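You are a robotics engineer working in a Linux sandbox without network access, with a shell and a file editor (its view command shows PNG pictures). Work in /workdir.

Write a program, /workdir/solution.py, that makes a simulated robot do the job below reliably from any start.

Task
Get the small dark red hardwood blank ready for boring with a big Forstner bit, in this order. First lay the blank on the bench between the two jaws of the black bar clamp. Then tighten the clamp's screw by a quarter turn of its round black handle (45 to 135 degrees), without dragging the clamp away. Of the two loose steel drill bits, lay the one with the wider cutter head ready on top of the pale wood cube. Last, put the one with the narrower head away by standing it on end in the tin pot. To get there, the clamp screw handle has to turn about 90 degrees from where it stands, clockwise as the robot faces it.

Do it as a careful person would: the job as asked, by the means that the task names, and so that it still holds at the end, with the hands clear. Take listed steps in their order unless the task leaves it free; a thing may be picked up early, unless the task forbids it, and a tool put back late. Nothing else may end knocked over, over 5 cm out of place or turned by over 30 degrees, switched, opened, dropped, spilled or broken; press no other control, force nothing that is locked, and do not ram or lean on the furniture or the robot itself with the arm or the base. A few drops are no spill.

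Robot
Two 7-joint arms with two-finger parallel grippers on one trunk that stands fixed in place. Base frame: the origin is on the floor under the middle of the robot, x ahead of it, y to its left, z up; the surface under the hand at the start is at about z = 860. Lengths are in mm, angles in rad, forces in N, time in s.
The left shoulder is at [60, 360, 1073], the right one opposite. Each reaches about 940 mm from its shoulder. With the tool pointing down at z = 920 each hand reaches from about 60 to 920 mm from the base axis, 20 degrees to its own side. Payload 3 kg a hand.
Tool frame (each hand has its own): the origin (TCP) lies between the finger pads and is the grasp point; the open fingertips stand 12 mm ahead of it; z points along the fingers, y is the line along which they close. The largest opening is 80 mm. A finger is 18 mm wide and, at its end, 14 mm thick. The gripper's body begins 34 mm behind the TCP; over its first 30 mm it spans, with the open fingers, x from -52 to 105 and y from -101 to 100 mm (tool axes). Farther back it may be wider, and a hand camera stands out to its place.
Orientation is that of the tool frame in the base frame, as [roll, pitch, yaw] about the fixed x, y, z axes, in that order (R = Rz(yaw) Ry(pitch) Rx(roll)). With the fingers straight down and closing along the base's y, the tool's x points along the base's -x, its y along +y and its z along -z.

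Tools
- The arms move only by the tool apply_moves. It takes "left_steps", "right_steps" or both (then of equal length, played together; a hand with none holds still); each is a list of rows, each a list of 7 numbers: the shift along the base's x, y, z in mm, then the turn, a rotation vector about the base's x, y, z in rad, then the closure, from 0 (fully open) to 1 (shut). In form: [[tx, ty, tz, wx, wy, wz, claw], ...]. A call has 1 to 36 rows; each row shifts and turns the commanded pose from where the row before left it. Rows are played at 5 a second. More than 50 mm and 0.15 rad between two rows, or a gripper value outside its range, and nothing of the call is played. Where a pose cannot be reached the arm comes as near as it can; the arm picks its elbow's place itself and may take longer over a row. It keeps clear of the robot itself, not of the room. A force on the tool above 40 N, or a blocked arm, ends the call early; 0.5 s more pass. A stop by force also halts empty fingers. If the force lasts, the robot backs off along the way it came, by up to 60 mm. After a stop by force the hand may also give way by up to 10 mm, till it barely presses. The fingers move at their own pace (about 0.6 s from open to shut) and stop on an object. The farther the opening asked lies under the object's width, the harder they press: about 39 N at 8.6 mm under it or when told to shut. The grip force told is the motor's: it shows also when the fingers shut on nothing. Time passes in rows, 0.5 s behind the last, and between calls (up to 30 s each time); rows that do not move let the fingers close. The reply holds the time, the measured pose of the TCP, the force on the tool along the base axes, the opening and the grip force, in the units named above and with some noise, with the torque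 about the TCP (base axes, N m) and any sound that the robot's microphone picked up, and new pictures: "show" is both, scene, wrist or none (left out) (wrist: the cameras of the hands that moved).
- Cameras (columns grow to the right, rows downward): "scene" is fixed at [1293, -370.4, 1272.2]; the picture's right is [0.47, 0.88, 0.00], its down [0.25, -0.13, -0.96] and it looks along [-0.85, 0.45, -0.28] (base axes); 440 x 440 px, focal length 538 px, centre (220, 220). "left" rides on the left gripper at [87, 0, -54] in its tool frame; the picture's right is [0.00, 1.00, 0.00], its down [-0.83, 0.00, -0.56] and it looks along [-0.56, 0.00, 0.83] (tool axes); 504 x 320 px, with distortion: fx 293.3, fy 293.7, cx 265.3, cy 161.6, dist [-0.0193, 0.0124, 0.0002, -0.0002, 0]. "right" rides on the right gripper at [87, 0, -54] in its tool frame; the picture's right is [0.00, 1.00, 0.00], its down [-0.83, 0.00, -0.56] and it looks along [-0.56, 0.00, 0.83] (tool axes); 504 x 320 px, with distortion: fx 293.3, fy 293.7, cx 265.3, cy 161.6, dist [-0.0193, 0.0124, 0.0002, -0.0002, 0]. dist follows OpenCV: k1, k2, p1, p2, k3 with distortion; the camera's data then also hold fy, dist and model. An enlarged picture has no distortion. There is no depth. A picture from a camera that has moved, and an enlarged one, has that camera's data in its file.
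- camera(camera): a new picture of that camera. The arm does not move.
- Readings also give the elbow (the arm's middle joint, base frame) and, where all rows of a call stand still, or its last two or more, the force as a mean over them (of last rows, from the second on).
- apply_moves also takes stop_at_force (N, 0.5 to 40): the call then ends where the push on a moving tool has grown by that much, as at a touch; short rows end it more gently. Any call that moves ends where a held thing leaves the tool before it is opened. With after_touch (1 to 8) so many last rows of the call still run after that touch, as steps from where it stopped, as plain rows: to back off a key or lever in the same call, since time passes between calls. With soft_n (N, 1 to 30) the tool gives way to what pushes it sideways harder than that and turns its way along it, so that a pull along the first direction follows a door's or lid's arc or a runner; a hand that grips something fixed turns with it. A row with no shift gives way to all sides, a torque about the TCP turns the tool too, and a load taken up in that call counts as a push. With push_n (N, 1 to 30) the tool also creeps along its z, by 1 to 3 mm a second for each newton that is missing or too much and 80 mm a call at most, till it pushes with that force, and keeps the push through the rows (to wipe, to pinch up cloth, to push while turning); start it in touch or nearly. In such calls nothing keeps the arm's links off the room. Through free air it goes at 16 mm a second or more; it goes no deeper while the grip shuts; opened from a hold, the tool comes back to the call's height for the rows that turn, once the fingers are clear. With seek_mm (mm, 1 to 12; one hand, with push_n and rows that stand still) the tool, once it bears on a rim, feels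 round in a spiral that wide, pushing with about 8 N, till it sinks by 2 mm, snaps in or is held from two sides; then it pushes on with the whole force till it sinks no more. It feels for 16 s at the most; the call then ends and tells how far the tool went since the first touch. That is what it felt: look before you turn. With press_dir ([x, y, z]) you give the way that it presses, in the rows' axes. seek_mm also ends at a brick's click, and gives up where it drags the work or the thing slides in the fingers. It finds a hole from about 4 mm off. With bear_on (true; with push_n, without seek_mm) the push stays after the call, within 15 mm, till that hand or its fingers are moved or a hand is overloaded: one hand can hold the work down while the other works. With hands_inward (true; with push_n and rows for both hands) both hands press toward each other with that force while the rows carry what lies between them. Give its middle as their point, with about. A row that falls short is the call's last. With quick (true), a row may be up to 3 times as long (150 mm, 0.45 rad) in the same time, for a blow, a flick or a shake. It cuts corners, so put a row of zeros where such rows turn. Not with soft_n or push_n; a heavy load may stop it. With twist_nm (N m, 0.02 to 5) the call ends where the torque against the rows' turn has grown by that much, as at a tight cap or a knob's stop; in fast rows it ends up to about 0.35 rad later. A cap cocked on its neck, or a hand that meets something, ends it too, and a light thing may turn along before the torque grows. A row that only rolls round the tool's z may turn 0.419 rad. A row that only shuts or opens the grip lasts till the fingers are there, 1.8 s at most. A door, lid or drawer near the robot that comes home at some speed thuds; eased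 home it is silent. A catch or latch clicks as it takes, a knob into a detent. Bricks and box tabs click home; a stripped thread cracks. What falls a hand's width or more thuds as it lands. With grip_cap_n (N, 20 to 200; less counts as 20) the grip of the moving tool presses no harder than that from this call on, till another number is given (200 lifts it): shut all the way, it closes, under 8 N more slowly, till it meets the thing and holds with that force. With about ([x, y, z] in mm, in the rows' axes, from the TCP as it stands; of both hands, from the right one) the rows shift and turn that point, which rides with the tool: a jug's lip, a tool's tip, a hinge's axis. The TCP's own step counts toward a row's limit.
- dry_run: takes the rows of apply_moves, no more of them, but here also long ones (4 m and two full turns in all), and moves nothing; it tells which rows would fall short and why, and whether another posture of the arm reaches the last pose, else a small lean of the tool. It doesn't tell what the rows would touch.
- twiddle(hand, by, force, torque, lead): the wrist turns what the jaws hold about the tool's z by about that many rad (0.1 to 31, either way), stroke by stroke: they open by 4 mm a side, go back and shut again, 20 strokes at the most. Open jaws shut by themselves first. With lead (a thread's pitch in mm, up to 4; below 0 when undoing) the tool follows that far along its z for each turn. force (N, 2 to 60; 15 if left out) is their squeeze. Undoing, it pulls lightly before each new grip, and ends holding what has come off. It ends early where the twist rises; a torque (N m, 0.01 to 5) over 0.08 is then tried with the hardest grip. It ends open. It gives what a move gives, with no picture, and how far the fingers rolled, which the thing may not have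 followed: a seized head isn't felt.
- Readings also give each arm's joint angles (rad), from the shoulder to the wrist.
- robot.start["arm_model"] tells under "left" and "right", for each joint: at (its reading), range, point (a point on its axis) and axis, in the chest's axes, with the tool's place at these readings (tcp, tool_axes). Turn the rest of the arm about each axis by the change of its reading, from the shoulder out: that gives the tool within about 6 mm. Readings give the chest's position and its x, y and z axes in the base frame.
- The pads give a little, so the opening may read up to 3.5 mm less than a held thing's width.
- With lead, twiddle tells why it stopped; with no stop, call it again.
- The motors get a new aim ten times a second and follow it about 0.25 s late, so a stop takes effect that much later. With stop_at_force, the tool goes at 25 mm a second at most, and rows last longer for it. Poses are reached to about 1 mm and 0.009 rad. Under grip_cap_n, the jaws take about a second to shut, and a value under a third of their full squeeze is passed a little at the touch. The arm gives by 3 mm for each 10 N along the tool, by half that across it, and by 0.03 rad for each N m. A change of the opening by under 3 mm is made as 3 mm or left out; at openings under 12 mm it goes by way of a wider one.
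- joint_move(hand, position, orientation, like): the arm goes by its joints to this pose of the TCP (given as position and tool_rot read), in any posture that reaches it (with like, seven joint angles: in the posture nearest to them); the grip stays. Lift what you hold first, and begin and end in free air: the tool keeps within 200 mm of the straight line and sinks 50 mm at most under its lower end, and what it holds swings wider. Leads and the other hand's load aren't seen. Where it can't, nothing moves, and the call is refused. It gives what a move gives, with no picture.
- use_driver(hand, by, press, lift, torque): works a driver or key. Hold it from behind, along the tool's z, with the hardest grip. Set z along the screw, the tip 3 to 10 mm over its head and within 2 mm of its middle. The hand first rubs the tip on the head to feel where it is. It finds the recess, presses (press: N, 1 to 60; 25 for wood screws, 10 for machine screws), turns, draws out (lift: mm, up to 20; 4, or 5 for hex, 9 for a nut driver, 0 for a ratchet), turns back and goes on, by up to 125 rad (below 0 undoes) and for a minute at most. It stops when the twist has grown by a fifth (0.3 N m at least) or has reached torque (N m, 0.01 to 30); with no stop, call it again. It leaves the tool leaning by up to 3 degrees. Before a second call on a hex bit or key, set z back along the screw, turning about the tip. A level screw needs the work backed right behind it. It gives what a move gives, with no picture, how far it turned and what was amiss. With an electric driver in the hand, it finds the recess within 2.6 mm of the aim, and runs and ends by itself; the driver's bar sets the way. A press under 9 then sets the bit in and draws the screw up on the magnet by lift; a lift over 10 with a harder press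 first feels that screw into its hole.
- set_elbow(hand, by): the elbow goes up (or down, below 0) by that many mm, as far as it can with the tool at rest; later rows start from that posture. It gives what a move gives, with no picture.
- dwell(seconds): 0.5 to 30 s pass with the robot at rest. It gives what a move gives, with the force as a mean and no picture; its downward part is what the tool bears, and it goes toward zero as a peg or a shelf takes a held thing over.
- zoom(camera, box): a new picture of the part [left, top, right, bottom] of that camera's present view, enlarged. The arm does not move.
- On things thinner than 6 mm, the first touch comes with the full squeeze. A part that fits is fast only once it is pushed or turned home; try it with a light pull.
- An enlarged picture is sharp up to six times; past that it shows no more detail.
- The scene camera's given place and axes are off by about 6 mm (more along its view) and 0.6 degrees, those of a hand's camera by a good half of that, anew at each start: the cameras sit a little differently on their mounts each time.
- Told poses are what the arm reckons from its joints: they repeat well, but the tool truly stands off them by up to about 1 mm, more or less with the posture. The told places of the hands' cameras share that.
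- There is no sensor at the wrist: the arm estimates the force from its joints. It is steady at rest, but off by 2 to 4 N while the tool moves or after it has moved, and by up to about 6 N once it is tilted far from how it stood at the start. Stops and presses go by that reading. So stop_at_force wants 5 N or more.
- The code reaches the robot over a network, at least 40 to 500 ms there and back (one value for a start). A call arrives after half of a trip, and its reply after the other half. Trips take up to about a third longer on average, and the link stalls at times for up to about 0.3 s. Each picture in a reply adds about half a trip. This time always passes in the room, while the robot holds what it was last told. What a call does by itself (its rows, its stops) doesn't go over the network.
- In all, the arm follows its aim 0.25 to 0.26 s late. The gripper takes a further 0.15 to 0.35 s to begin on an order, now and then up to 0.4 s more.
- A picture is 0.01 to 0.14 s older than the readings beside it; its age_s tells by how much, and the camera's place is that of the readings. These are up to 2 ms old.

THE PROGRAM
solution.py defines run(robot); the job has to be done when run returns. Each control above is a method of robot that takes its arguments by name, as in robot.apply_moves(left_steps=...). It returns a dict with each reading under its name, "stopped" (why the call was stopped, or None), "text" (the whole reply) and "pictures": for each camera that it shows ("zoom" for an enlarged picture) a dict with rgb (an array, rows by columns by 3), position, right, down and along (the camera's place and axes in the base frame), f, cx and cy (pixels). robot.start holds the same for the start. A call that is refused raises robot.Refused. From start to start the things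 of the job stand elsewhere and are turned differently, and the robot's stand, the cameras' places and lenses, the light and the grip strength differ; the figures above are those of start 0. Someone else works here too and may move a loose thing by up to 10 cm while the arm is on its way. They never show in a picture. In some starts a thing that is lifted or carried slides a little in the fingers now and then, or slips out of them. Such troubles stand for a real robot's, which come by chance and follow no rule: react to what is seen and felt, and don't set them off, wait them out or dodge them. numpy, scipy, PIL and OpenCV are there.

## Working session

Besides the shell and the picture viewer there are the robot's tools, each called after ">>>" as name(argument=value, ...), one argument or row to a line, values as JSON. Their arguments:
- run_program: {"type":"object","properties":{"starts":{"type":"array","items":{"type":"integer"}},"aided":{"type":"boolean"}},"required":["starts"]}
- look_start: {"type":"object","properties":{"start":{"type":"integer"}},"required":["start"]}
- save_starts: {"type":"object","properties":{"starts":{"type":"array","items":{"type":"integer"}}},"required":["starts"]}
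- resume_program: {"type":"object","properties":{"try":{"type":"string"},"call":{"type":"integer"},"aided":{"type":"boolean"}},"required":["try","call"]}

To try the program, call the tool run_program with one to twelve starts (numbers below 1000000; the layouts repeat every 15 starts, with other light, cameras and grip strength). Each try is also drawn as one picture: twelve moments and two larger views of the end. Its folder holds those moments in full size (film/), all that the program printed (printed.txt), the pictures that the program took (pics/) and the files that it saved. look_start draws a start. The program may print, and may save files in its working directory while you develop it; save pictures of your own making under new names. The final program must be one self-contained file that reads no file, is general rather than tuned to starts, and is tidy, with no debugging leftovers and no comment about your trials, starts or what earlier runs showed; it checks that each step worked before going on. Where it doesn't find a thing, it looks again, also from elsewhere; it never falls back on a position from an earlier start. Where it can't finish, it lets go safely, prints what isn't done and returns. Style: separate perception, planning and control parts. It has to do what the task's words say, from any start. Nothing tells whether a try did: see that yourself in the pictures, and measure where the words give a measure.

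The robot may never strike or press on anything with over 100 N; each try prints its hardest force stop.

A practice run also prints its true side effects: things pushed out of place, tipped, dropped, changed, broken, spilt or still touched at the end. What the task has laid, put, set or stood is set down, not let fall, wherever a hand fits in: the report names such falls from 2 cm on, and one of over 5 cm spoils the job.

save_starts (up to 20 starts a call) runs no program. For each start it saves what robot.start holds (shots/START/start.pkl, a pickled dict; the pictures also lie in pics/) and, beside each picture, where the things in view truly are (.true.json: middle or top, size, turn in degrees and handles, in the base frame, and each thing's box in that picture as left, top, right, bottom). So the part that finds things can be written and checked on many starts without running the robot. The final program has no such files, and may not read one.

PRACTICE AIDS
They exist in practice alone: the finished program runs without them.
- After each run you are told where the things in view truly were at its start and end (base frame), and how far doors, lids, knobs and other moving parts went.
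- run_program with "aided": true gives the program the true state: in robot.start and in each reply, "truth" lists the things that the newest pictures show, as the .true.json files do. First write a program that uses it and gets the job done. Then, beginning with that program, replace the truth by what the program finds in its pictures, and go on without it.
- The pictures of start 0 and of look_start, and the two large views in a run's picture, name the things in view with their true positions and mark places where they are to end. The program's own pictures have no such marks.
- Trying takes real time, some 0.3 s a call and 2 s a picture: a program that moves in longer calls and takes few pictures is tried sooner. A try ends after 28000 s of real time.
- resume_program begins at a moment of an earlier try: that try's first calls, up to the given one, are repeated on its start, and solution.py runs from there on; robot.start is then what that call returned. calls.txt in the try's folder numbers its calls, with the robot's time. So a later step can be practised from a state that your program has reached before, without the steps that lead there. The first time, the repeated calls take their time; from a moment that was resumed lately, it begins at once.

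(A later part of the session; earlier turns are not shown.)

View /workdir/dev/m0.png

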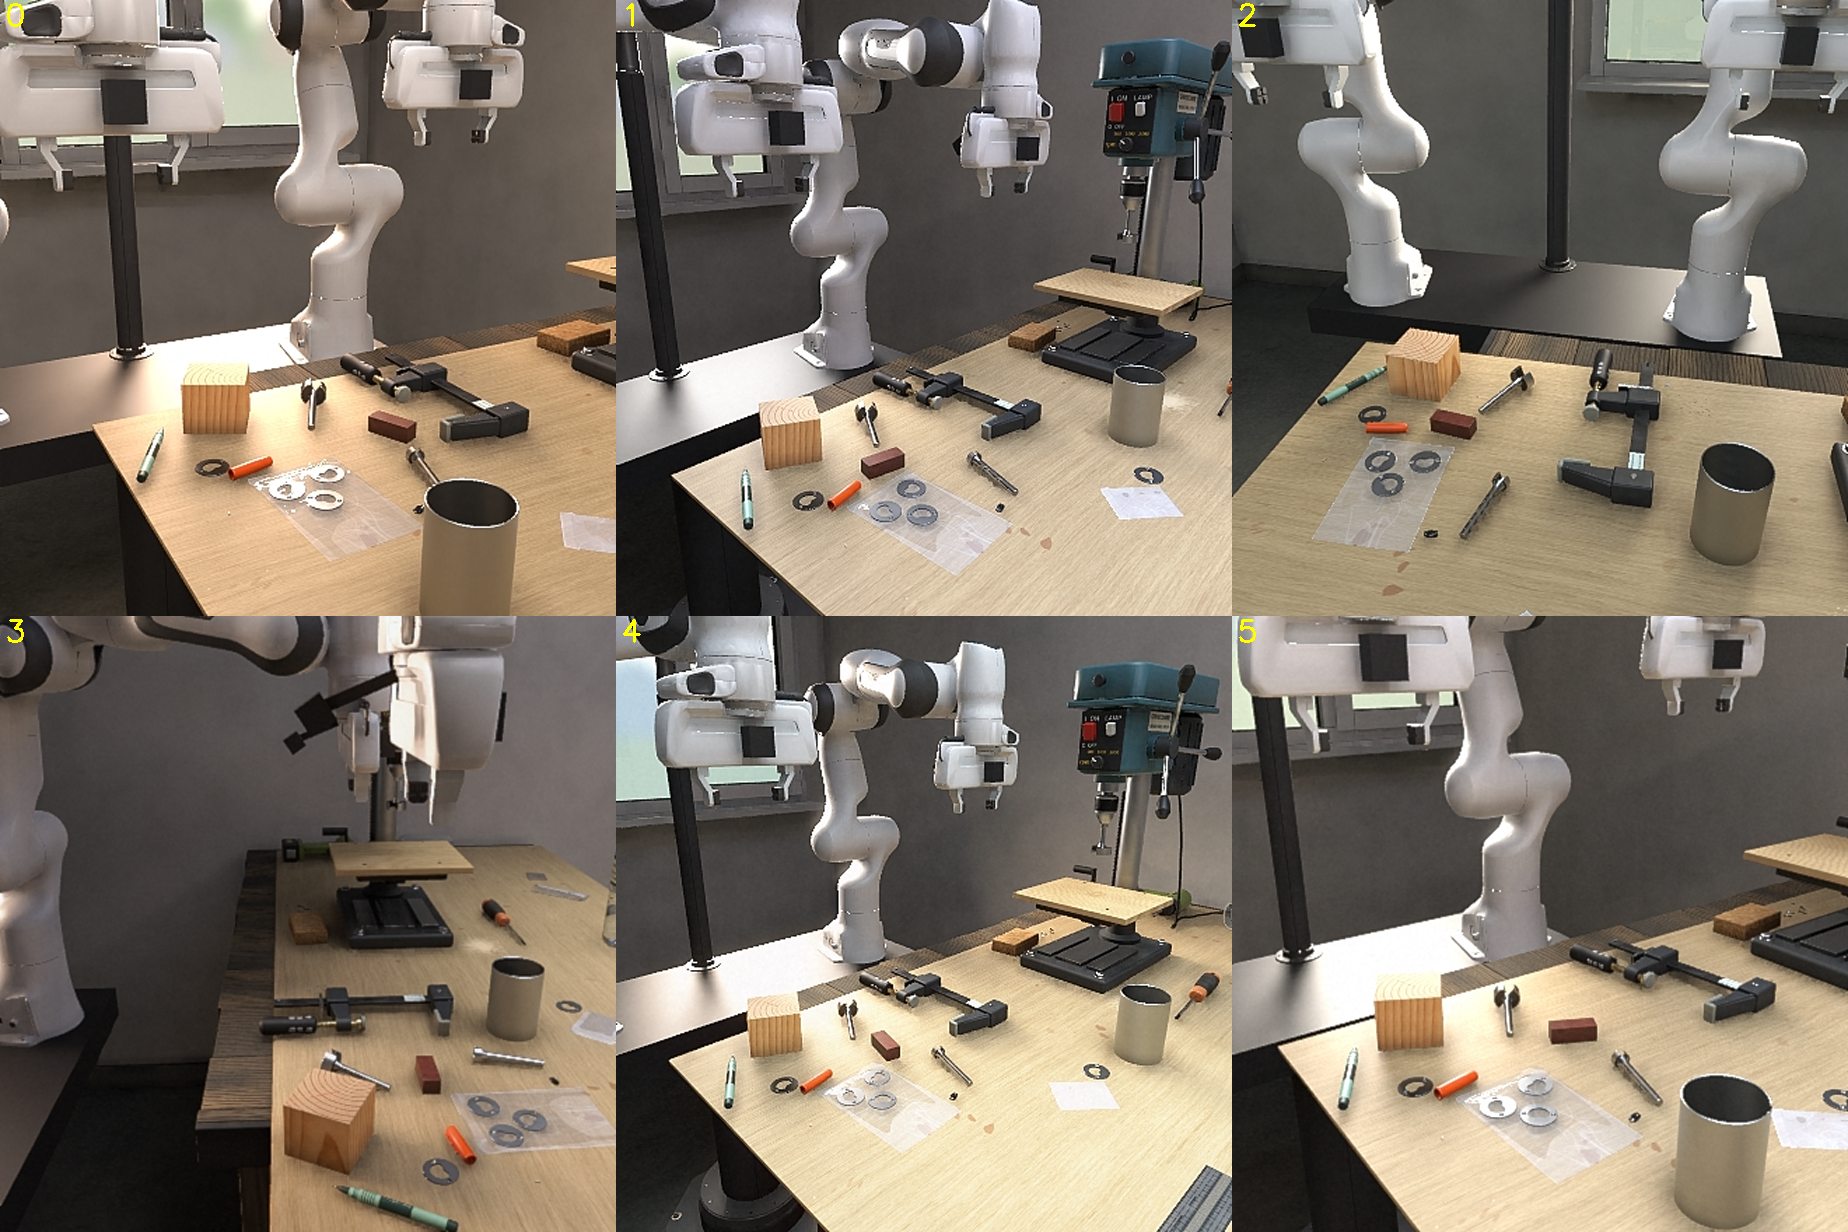

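View /workdir/dev/m1.png

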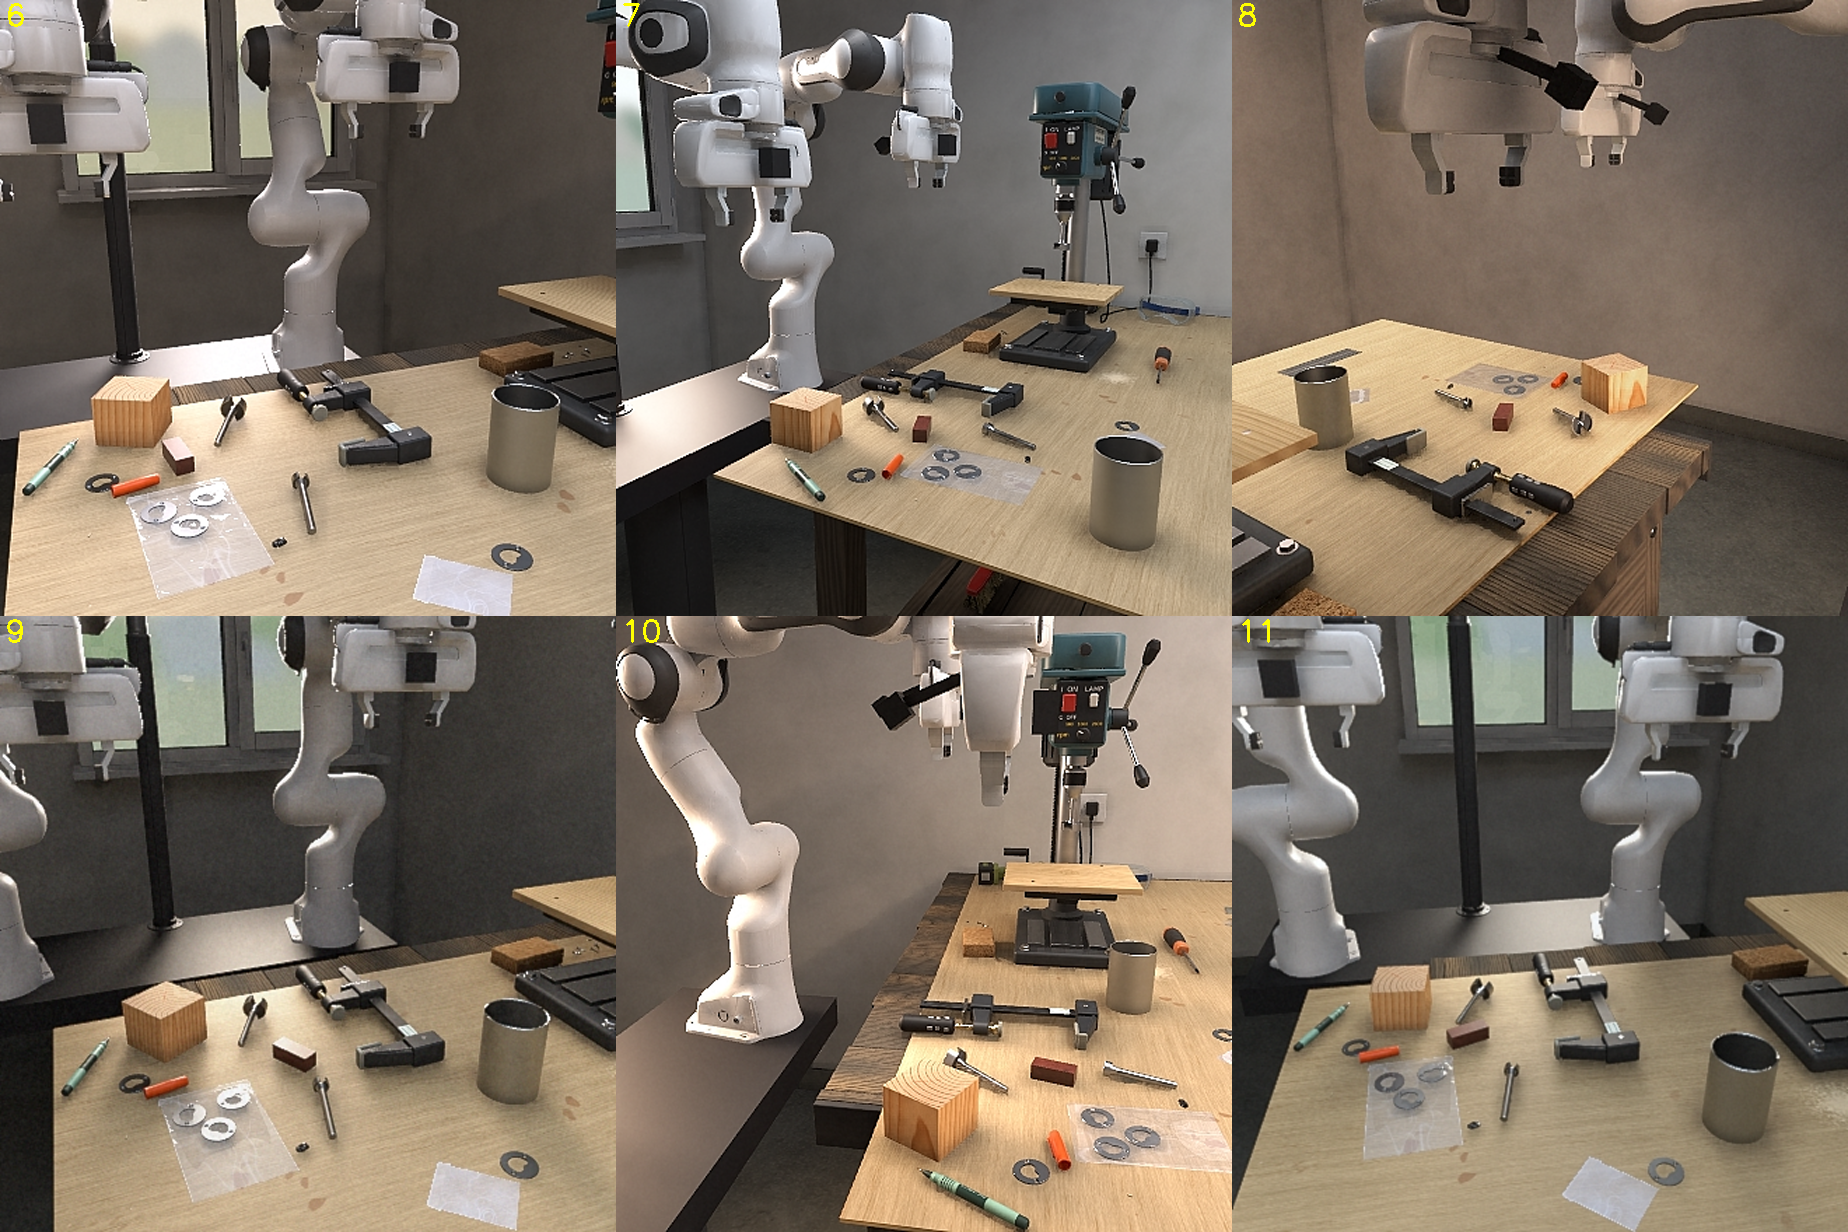

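View /workdir/dev/m2.png

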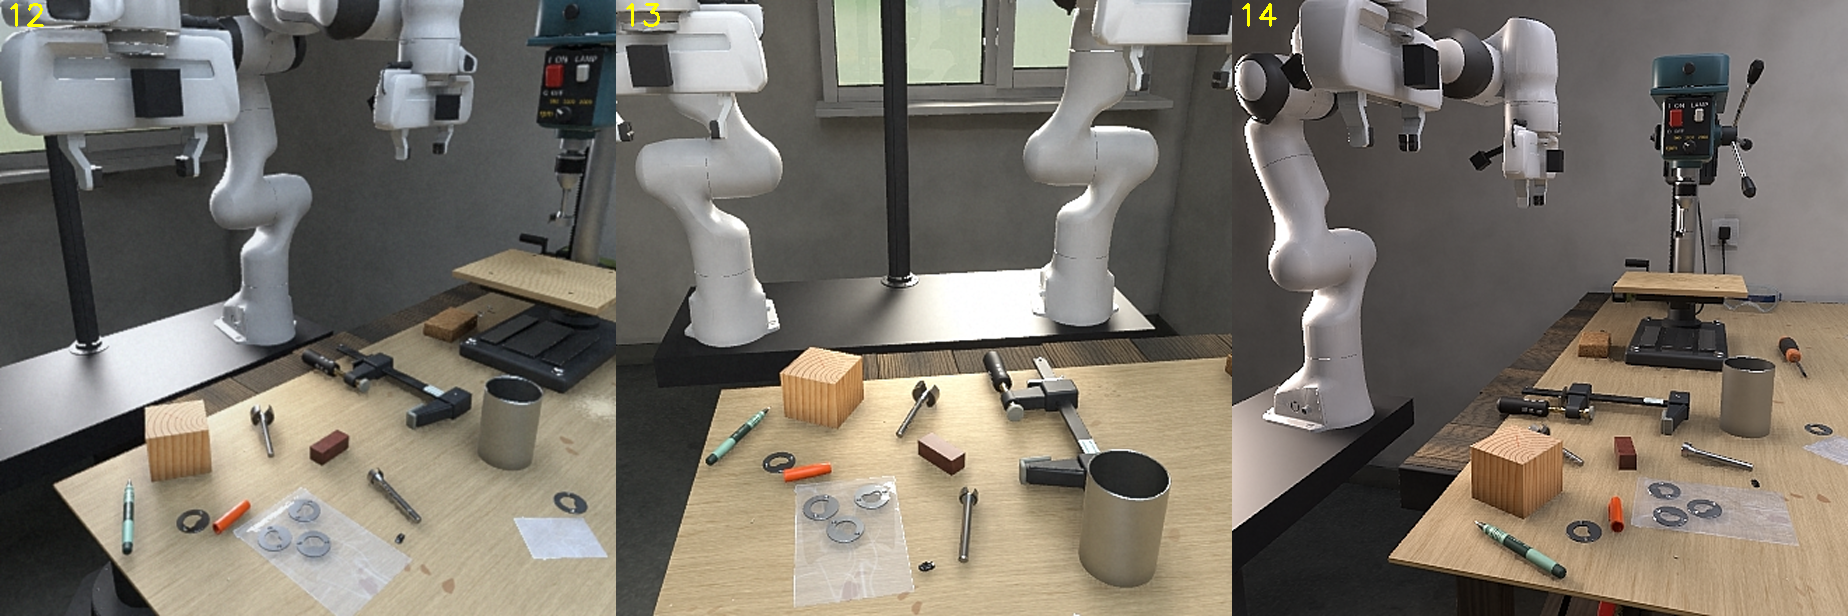

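```bash
cd /workdir; cat > dev/mont2.py <<'E'
import pickle,numpy as np,cv2
for k,ss in enumerate([range(0,8),range(8,15)]):
    rows=[]
    for s in ss:
        st=pickle.load(open(f'shots/{s}/start.pkl','rb'))
        for c in ['right','left']:
            im=st['pictures'][c]['rgb'].copy()
            cv2.putText(im,str(s)+c[0],(5,25),0,1,(255,255,0),2)
            rows.append(im)
    while len(rows)%4: rows.append(rows[0]*0)
    R=[np.hstack(rows[i:i+4]) for i in range(0,len(rows),4)]
    cv2.imwrite(f'dev/w{k}.png',np.vstack(R)[:,:,::-1])
E
python3 dev/mont2.py
```

```text
(no output)
```

View /workdir/dev/w0.png

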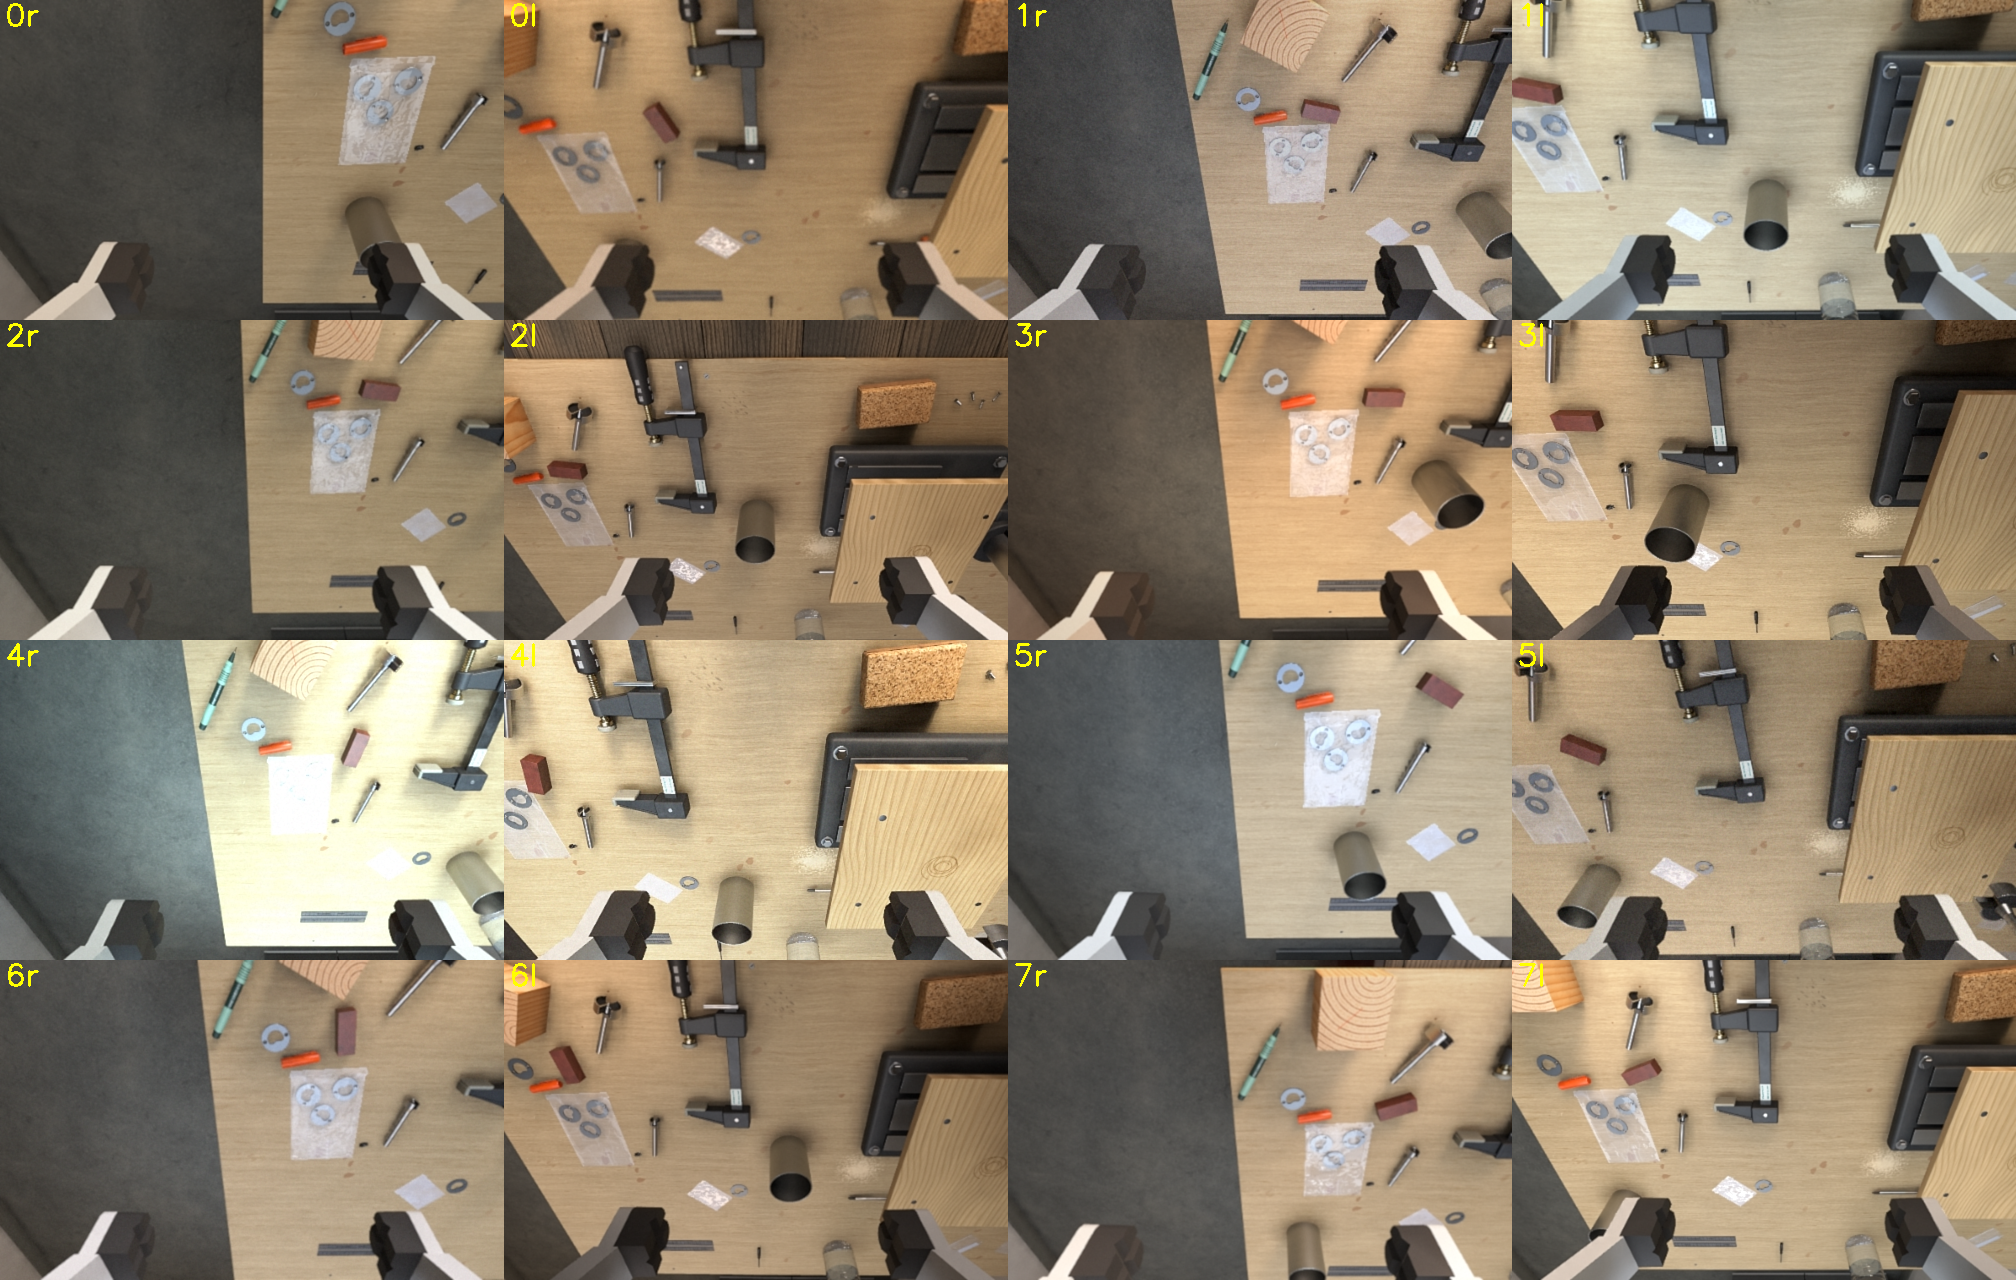

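```bash
cd /workdir; cat > dev/base.py <<'E'
import numpy as np, pickle, cv2
from scipy.spatial.transform import Rotation as Rot
DOWN=np.diag([-1.,1,-1])
def Rz(a): return Rot.from_euler('z',a).as_matrix()
def Ry(a): return Rot.from_euler('y',a).as_matrix()
def Rx(a): return Rot.from_euler('x',a).as_matrix()
class H:
    def __init__(s,robot):
        s.r=robot; s.last=robot.start; s.claw={'left':0.,'right':0.}; s.shots=[]
    def pose(s,h):
        return np.array(s.last[h+'_position']),Rot.from_euler('xyz',s.last[h+'_tool_rot']).as_matrix()
    def rows(s,h,p,R,step=45,turn=.14,n=1):
        p0,R0=s.pose(h); d=np.array(p)-p0; w=Rot.from_matrix(R@R0.T).as_rotvec()
        n=int(max(n,np.ceil(np.linalg.norm(d)/step),np.ceil(np.linalg.norm(w)/turn)))
        return [[*map(float,d/n),*map(float,w/n),s.claw[h]]]*n
    def play(s,h,rows,**k):
        for i in range(0,len(rows),36):
            s.last=s.r.apply_moves(**{h+'_steps':rows[i:i+36]},**k)
            if s.last['stopped']: print('STOP',s.last['stopped']); break
        return s.last
    def go(s,h,p,R,step=45,turn=.14,**k):
        s.play(h,s.rows(h,p,R,step,turn),**k)
        q,Q=s.pose(h)
        print(h,'t',s.last['time'],'err',np.round(q-p,1),np.round(Rot.from_matrix(Q@R.T).as_rotvec(),3),'F',s.last[h+'_ft_force'],'w',s.last[h+'_width'],'q',np.round(s.last[h+'_joint angles'],2))
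    def grip(s,h,c,**k):
        s.claw[h]=c
        s.play(h,[[0,0,0,0,0,0,c]]*3,**k)
        print('grip',s.last[h+'_width'],s.last[h+'_grip_force'],s.last[h+'_ft_force'],s.last[h+'_position'])
    def shot(s,cam,box=None,tag=''):
        r=s.r.camera(camera=cam) if box is None else s.r.zoom(camera=cam,box=[float(b) for b in box])
        pic=list(r['pictures'].values())[0]
        s.shots.append(dict(tag=tag,cam=cam,box=box,pic=pic,truth=r.get('truth'),read={k:v for k,v in s.last.items() if k not in('pictures','text','truth')}))
        return r,pic
    def save(s): pickle.dump(s.shots,open('shots.pkl','wb'))
def proj(pic,P):
    d=np.asarray(P,float)-pic['position']; z=d@pic['along']
    return np.stack([d@pic['right']/z*pic['f']+pic['cx'],d@pic['down']/z*pic['f']+pic['cy']],-1)
E
cat > dev/e1.py <<'E'
def run(robot):
    h=H(robot)
    print(robot.start.keys())
    down=DOWN
    Rv=Ry(np.arctan2(.56,.83))@DOWN   # camera looks straight down
    # clamp from above with left hand
    h.go('left',[420,200,1060],Rv)
    r,p=h.shot('left'); print(r['text']); print(r.keys()); print(p['position'],p['along'])
    r,p=h.shot('left',[100,0,420,320]); print(r['text'],{k:(v.shape if k=='rgb' else v) for k,v in p.items()})
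    r,p=h.shot('left',[0,0,504,320]); print({k:(v.shape if k=='rgb' else v) for k,v in p.items()})
    h.go('left',[450,300,1200],DOWN)
    h.go('right',[470,40,1000],Rv)
    r,p=h.shot('right')
    r,p=h.shot('right',[190,40,390,240])
    h.go('right',[670,89,1000],Rv)
    r,p=h.shot('right')
    r,p=h.shot('right',[165,40,365,240])
    h.go('right',[520,-200,1050],DOWN)
    # scene zooms
    sc=robot.start['pictures']['scene']
    for P,w in [([520,-200,1090],90),([450,184,874],45),([620,186,874],55),([508,58,872],40),([713,89,868],40)]:
        u=proj(sc,P); b=[max(0,u[0]-w),max(0,u[1]-w),min(440,u[0]+w),min(440,u[1]+w)]
        r,p=h.shot('scene',b); print({k:(v.shape if k=='rgb' else v) for k,v in p.items()})
    h.save()
E
cat dev/base.py dev/e1.py > solution.py
```

```text
(no output)
```

>>> run_program(
  starts=[0],
  aided=true,
)

```text
start 0: the program ran to its end; ended at 17 s after 17 calls; force stops 0; side effects: none; picture: runs/003_start0/film.png
truly, at the start (base frame, mm): red hardwood blank middle [600.0, 118.0, 870.0], turned 24.0 degrees; clamp jaws top [585.0, 186.0, 859.0], turned 180.0 degrees; clamp screw handle middle [427.0, 184.0, 874.0], turned to 0.0 degrees (shut 0.0, open 2880.0); 35 mm Forstner bit middle [508.0, 58.0, 872.0], turned -90.0 degrees; marked block top top [465.0, -56.0, 925.0], turned -118.0 degrees; 20 mm Forstner bit middle [713.0, 89.0, 868.0], turned -90.0 degrees; tin pot middle [897.0, -14.0, 910.0], turned 67.0 degrees; clamp release tab middle [473.0, 238.0, 875.0], turned to -0.0 degrees (shut 0.0, open 7.0); sliding jaw middle [499.0, 231.0, 875.0], slid to -0.0 (shut 100.0, open -60.0); green marker middle [518.0, -157.0, 866.0], turned -118.0 degrees; opener plate middle [577.0, -107.0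, 861.0], turned -70.0 degrees; swivel pad middle [528.0, 184.0, 874.0], slid to 0.0 (shut -1.0, open 25.0); orange marker cap middle [606.0, -73.0, 866.0], turned -169.0 degrees; bar clamp middle [537.0, 216.0, 875.0], turned 180.0 degrees; marked wood block middle [465.0, -56.0, 893.0], turned -118.0 degrees; opener plate middle [663.0, -57.0, 863.0], turned -20.0 degrees
truly, at the end (base frame, mm): red hardwood blank middle [600.0, 118.0, 870.0], turned 24.0 degrees; clamp jaws top [585.0, 186.0, 859.0], turned 180.0 degrees; clamp screw handle middle [427.0, 184.0, 874.0], turned to 0.0 degrees (shut 0.0, open 2880.0); 35 mm Forstner bit middle [508.0, 58.0, 872.0], turned -90.0 degrees; marked block top top [465.0, -56.0, 925.0], turned -118.0 degrees; 20 mm Forstner bit middle [713.0, 89.0, 868.0], turned -90.0 degrees; tin pot middle [897.0, -14.0, 910.0], turned 67.0 degrees; green marker middle [518.0, -157.0, 866.0], turned -118.0 degrees; opener plate middle [577.0, -107.0, 861.0], turned -70.0 degrees; marked wood block middle [465.0, -56.0, 893.0], turned -118.0 degrees; orange marker cap middle [606.0, -73.0, 866.0], turned -169.0 degrees; opener plate middle [663.0, -57.0, 863.0], turned -20.0 degrees; opener plate middle [653.0, -3.0, 863.0], turned 110.0 degrees; opener plate middle [699.0, -32.0, 863.0], turned -130.0 degrees; parts bag middle [709.0, -27.0, 862.0]; clamp release tab middle [473.0, 238.0, 875.0], turned to -0.0 degrees (shut 0.0, open 7.0)
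truly, parts that move: clamp screw handle turns from 0 (shut) to 2880 (open) degrees: 0 at the start, 0 to 0 on the way, 0 at the end; clamp release tab turns from 0 (shut) to 7 (open) degrees: -0 at the start, -0 to -0 on the way, -0 at the end; sliding jaw slides from 100 (shut) to -60 (open) mm: -0 at the start, -0 to -0 on the way, -0 at the end; swivel pad slides from -1 (shut) to 25 (open) mm: 0 at the start, 0 to 0 on the way, 0 at the end
.9 q [ 0.13 -0.09  0.18  2.17  0.19  1.63  0.27]
taken
dict_keys(['stopped', 'text', 'taken', 'truth', 'pictures'])
[ 378.5  199.6 1151.9] [ 1.7e-03 -3.0e-04 -1.0e+00]
0.99 times; it has an f, cx and cy of its own {'position': array([ 378.3,  200.1, 1152.4]), 'right': array([-7.e-04,  1.e+00, -1.e-03]), 'down': array([1.0e+00, 7.0e-04, 2.7e-03]), 'along': array([ 0.0027, -0.001 , -1.    ]), 'f': 290.6, 'cx': 257.2, 'cy': 161.1, 'age_s': 0.022, 'rgb': (319, 504, 3)}
{'position': array([ 378.2,  200.1, 1152.4]), 'right': array([-9.e-04,  1.e+00, -8.e-04]), 'down': array([1.0e+00, 9.0e-04, 2.4e-03]), 'along': array([ 2.4e-03, -8.0e-04, -1.0e+00]), 'f': 290.6, 'cx': 265.1, 'cy': 161.1, 'age_s': 0.045, 'rgb': (319, 504, 3)}
left t 5.0 err [ 0.3  0.4 -0.2] [-0.002 -0.002 -0.001] F [0.3, 0.5, 0.9] w 79.9 q [ 0.05 -0.52  0.08  2.26  0.04  1.4   0.11]
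right t 8.0 err [ 0.8 -0.3  0.4] [-0.001 -0.002  0.001] F [1.2, 1.3, -0.2] w 79.9 q [0.42 0.44 0.28 1.65 0.25 1.54 0.63]
right t 11.4 err [-71.8 -17.7  -0.3] [0.001 0.003 0.001] F [1.7, -0.4, 0.3] w 79.9 q [0.5  1.14 0.25 0.45 0.14 2.04 0.69]
right t 15.5 err [ 0.7  0.3 -0.5] [ 0.002 -0.    -0.004] F [1.2, -0.1, 0.5] w 79.9 q [ 0.11 -0.16  0.22  2.3   0.04  0.99  0.3 ]
{'position': array([1293. , -370.4, 1272.2]), 'right': array([0.4736, 0.8807, 0.    ]), 'down': array([ 0.2463, -0.1324, -0.9601]), 'along': array([-0.8456,  0.4547, -0.2796]), 'f': 1314.7, 'cx': 537.8, 'cy': 283.8, 'age_s': 0.105, 'rgb': (440, 440, 3)}
{'position': array([1293. , -370.4, 1272.2]), 'right': array([0.4736, 0.8807, 0.    ]), 'down': array([ 0.2463, -0.1324, -0.9601]), 'along': array([-0.8456,  0.4547, -0.2796]), 'f': 2629.5, 'cx': 2.4, 'cy': -27.4, 'age_s': 0.071, 'rgb': (440, 440, 3)}
{'position': array([1293. , -370.4, 1272.2]), 'right': array([0.4736, 0.8807, 0.    ]), 'down': array([ 0.2463, -0.1324, -0.9601]), 'along': array([-0.8456,  0.4547, -0.2796]), 'f': 2151.4, 'cx': -174.8, 'cy': -109.2, 'age_s': 0.084, 'rgb': (440, 440, 3)}
{'position': array([1293. , -370.4, 1272.2]), 'right': array([0.4736, 0.8807, 0.    ]), 'down': array([ 0.2463, -0.1324, -0.9601]), 'along': array([-0.8456,  0.4547, -0.2796]), 'f': 2958.1, 'cx': 202.9, 'cy': -188.6, 'age_s': 0.096, 'rgb': (440, 440, 3)}
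{'position': array([1293. , -370.4, 1272.2]), 'right': array([0.4736, 0.8807, 0.    ]), 'down': array([ 0.2463, -0.1324, -0.9601]), 'along': array([-0.8456,  0.4547, -0.2796]), 'f': 2958.1, 'cx': -253.0, 'cy': -451.6, 'age_s': 0.109, 'rgb': (440, 440, 3)}
```

```bash
cd /workdir; ls -R runs/003_start0 | head -70; cat runs/003_start0/calls.txt; head -c 1500 runs/003_start0/printed.txt; cat > dev/sheet.py <<'E'
import sys,cv2,glob,numpy as np
def sheet(ims,out,cols=3,scale=1,labels=None):
    ims=[cv2.resize(i,None,fx=scale,fy=scale,interpolation=cv2.INTER_CUBIC if scale>1 else cv2.INTER_AREA) for i in ims]
    H=max(i.shape[0] for i in ims);W=max(i.shape[1] for i in ims)
    rows=-(-len(ims)//cols); S=np.zeros((rows*H,cols*W,3),np.uint8)
    for k,i in enumerate(ims):
        if i.ndim==2: i=np.dstack([i]*3)
        y,x=k//cols*H,k%cols*W; S[y:y+i.shape[0],x:x+i.shape[1]]=i
        cv2.putText(S,str(labels[k] if labels else k),(x+4,y+16),0,.55,(0,255,255),2)
    cv2.imwrite(out,S)
if __name__=='__main__':
    out,cols,scale=sys.argv[1],int(sys.argv[2]),float(sys.argv[3]); fs=sys.argv[4:]
    sheet([cv2.imread(f) for f in fs],out,cols,scale,[f.split('/')[-1][:-4] for f in fs])
E
python3 dev/sheet.py dev/s.png 4 1 $(ls runs/003_start0/pics/*.png | grep -v 000_)
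```

```text
runs/003_start0:
calls.txt
film
film.png
pics
printed.txt
shots.pkl
solution.py

runs/003_start0/film:
00_0s.png
01_0s.png
02_8s.png
03_8s.png
04_8s.png
05_8s.png
06_15s.png
07_15s.png
08_15s.png
09_15s.png
10_17s.png
11_17s.png

runs/003_start0/pics:
000_left.json
000_left.png
000_right.json
000_right.png
000_scene.json
000_scene.png
002_left.json
002_left.png
003_zoom.json
003_zoom.png
004_zoom.json
004_zoom.png
008_right.json
008_right.png
009_zoom.json
009_zoom.png
011_right.json
011_right.png
012_zoom.json
012_zoom.png
015_zoom.json
015_zoom.png
016_zoom.json
016_zoom.png
017_zoom.json
017_zoom.png
018_zoom.json
018_zoom.png
019_zoom.json
019_zoom.png
1 1.7 s apply_moves
2 1.9 s camera
3 2.1 s zoom
4 2.4 s zoom
5 5.0 s apply_moves
6 8.0 s apply_moves
7 8.2 s camera
8 8.4 s zoom
9 11.4 s apply_moves
10 11.6 s camera
11 11.9 s zoom
12 15.5 s apply_moves
13 15.7 s zoom
14 16.0 s zoom
15 16.2 s zoom
16 16.5 s zoom
17 16.8 s zoom
dict_keys(['stopped', 'text', 'time', 'left_position', 'left_tool_rot', 'left_ft_force', 'left_ft_torque', 'left_width', 'left_grip_force', 'left_joint angles', 'left_elbow', 'right_position', 'right_tool_rot', 'right_ft_force', 'right_ft_torque', 'right_width', 'right_grip_force', 'right_joint angles', 'right_elbow', 'chest position', 'chest axes', 'truth', 'pictures', 'arm_model'])
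left t 1.7 err [-0.5 -0.5  0.2] [ 0.003  0.    -0.   ] F [-1.6, -0.3, -1.7] w 79.9 q [ 0.13 -0.09  0.18  2.17  0.19  1.63  0.27]
taken
dict_keys(['stopped', 'text', 'taken', 'truth', 'pictures'])
[ 378.5  199.6 1151.9] [ 1.7e-03 -3.0e-04 -1.0e+00]
0.99 times; it has an f, cx and cy of its own {'position': array([ 378.3,  200.1, 1152.4]), 'right': array([-7.e-04,  1.e+00, -1.e-03]), 'down': array([1.0e+00, 7.0e-04, 2.7e-03]), 'along': array([ 0.0027, -0.001 , -1.    ]), 'f': 290.6, 'cx': 257.2, 'cy': 161.1, 'age_s': 0.022, 'rgb': (319, 504, 3)}
{'position': array([ 378.2,  200.1, 1152.4]), 'right': array([-9.e-04,  1.e+00, -8.e-04]), 'down': array([1.0e+00, 9.0e-04, 2.4e-03]), 'along': array([ 2.4e-03, -8.0e-04, -1.0e+00]), 'f': 290.6, 'cx': 265.1, 'cy': 161.1, 'age_s': 0.045, 'rgb': (319, 504, 3)}
left t 5.0 err [ 0.3  0.4 -0.2] [-0.002 -0.002 -0.001] F [0.3, 0.5, 0.9] w 79.9 q [ 0.05 -0.52  0.08  2.26  0.04  1.4   0.11]
right t 8.0 err [ 0.8 -0.3  0.4] [-0.001 -0.002  0.001] F [1.2, 1.3, -0.2] w 79.9 q [0.42 0.44 0.28 1.65 0.25 1.54 0.63]
right t 11.4 err [-71.8 -17.7  -0.3] [0.001 0.003 0.001] 
```

View /workdir/dev/s.png

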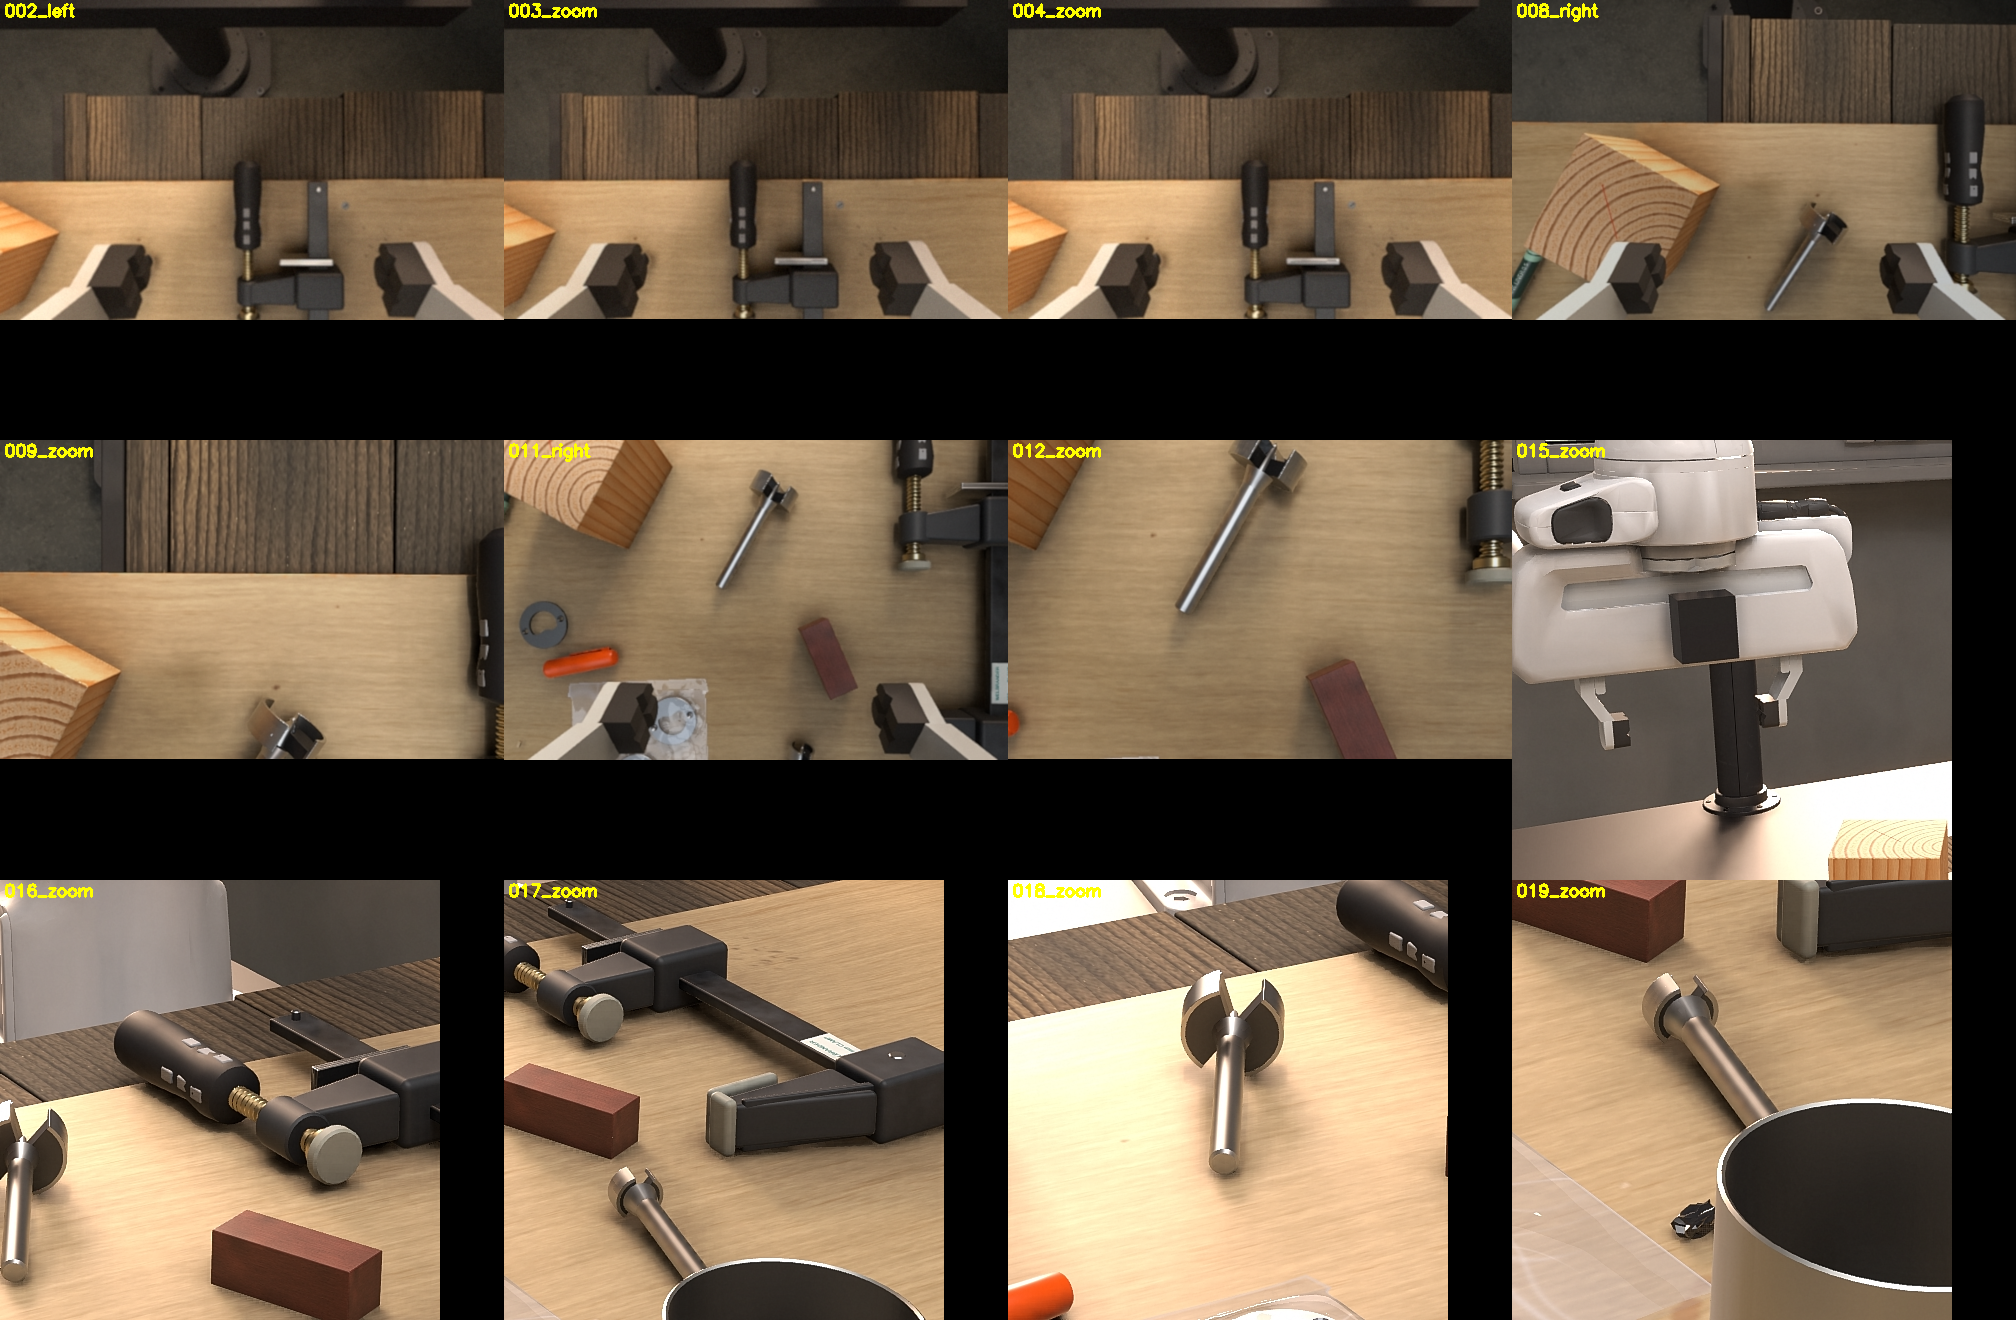

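```bash
cd /workdir; cat > dev/e2.py <<'E'
def zoom_at(h,cam,P,half,tag=''):
    # half: half width in mm
    if cam=='scene': pic=h.r.start['pictures']['scene']; W,Hh=440,440
    else:
        p,R=h.pose(cam); W,Hh=504,320; s=h.r.start['pictures'][cam]
        pic=dict(position=p+R@[87,0,-54],right=R@[0,1,0],down=R@[-.827,0,-.563],along=R@[-.563,0,.827],f=s['f'],cx=s['cx'],cy=s['cy'])
    u=proj(pic,P); d=(np.array(P)-pic['position'])@pic['along']; w=half*pic['f']/d; v=w*Hh/W
    return h.shot(cam,[max(0,u[0]-w),max(0,u[1]-v),min(W,u[0]+w),min(Hh,u[1]+v)],tag)
def run(robot):
    h=H(robot)
    sc=robot.start['pictures']['scene']
    P=np.array([640,-170,1150.]); v=P-sc['position']; v/=np.linalg.norm(v)
    z=np.array([0,0,-1.]); z-=v*(z@v); z/=np.linalg.norm(z)
    R=np.column_stack([v,np.cross(z,v),z])
    h.go('right',P,R)
    h.grip('right',.75)
    zoom_at(h,'scene',P-40*z,115,'yz'); zoom_at(h,'scene',P-15*z,55,'yz')
    R=np.column_stack([np.cross(v,z),v,z])
    print(robot.dry_run(right_steps=h.rows('right',P,R)))
    h.go('right',P,R)
    zoom_at(h,'scene',P-60*z+R[:,0]*30,125,'xz'); zoom_at(h,'scene',P-15*z,55,'xz')
    h.grip('right',0)
    print(robot.dry_run(right_steps=[[600,0,0,0,0,0,0]]))
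    Rv=Ry(np.arctan2(.563,.827))@DOWN
    h.go('right',[520,-200,1200],DOWN)
    for c,zs in [([450,200,1250],[([440,200,874],90),([520,200,874],90)]),([620,200,1250],[([620,200,874],90)]),([508,58,1150],[([508,58,872],85)])]:
        h.go('left',np.array(c)-Rv@[87,0,-54],Rv)
        for Q,w in zs: zoom_at(h,'left',Q,w,'top')
    Rf=Ry(-np.arctan2(.563,.827))@Rz(np.pi)@DOWN
    for sgn in(1,-1): print(robot.dry_run(left_steps=[[0,0,0,0,0,sgn*3.14,0]])['text'])
    h.go('left',[550,150,1100],Rz(-1.6)@DOWN)
    h.go('left',np.array([713,89,1150])-Rf@[87,0,-54],Rz(0.001)@Rf)
    zoom_at(h,'left',[713,89,868],85,'top')
    h.shot('left')
    h.save()
E
cat dev/base.py dev/e2.py > solution.py
```

```text
(no output)
```

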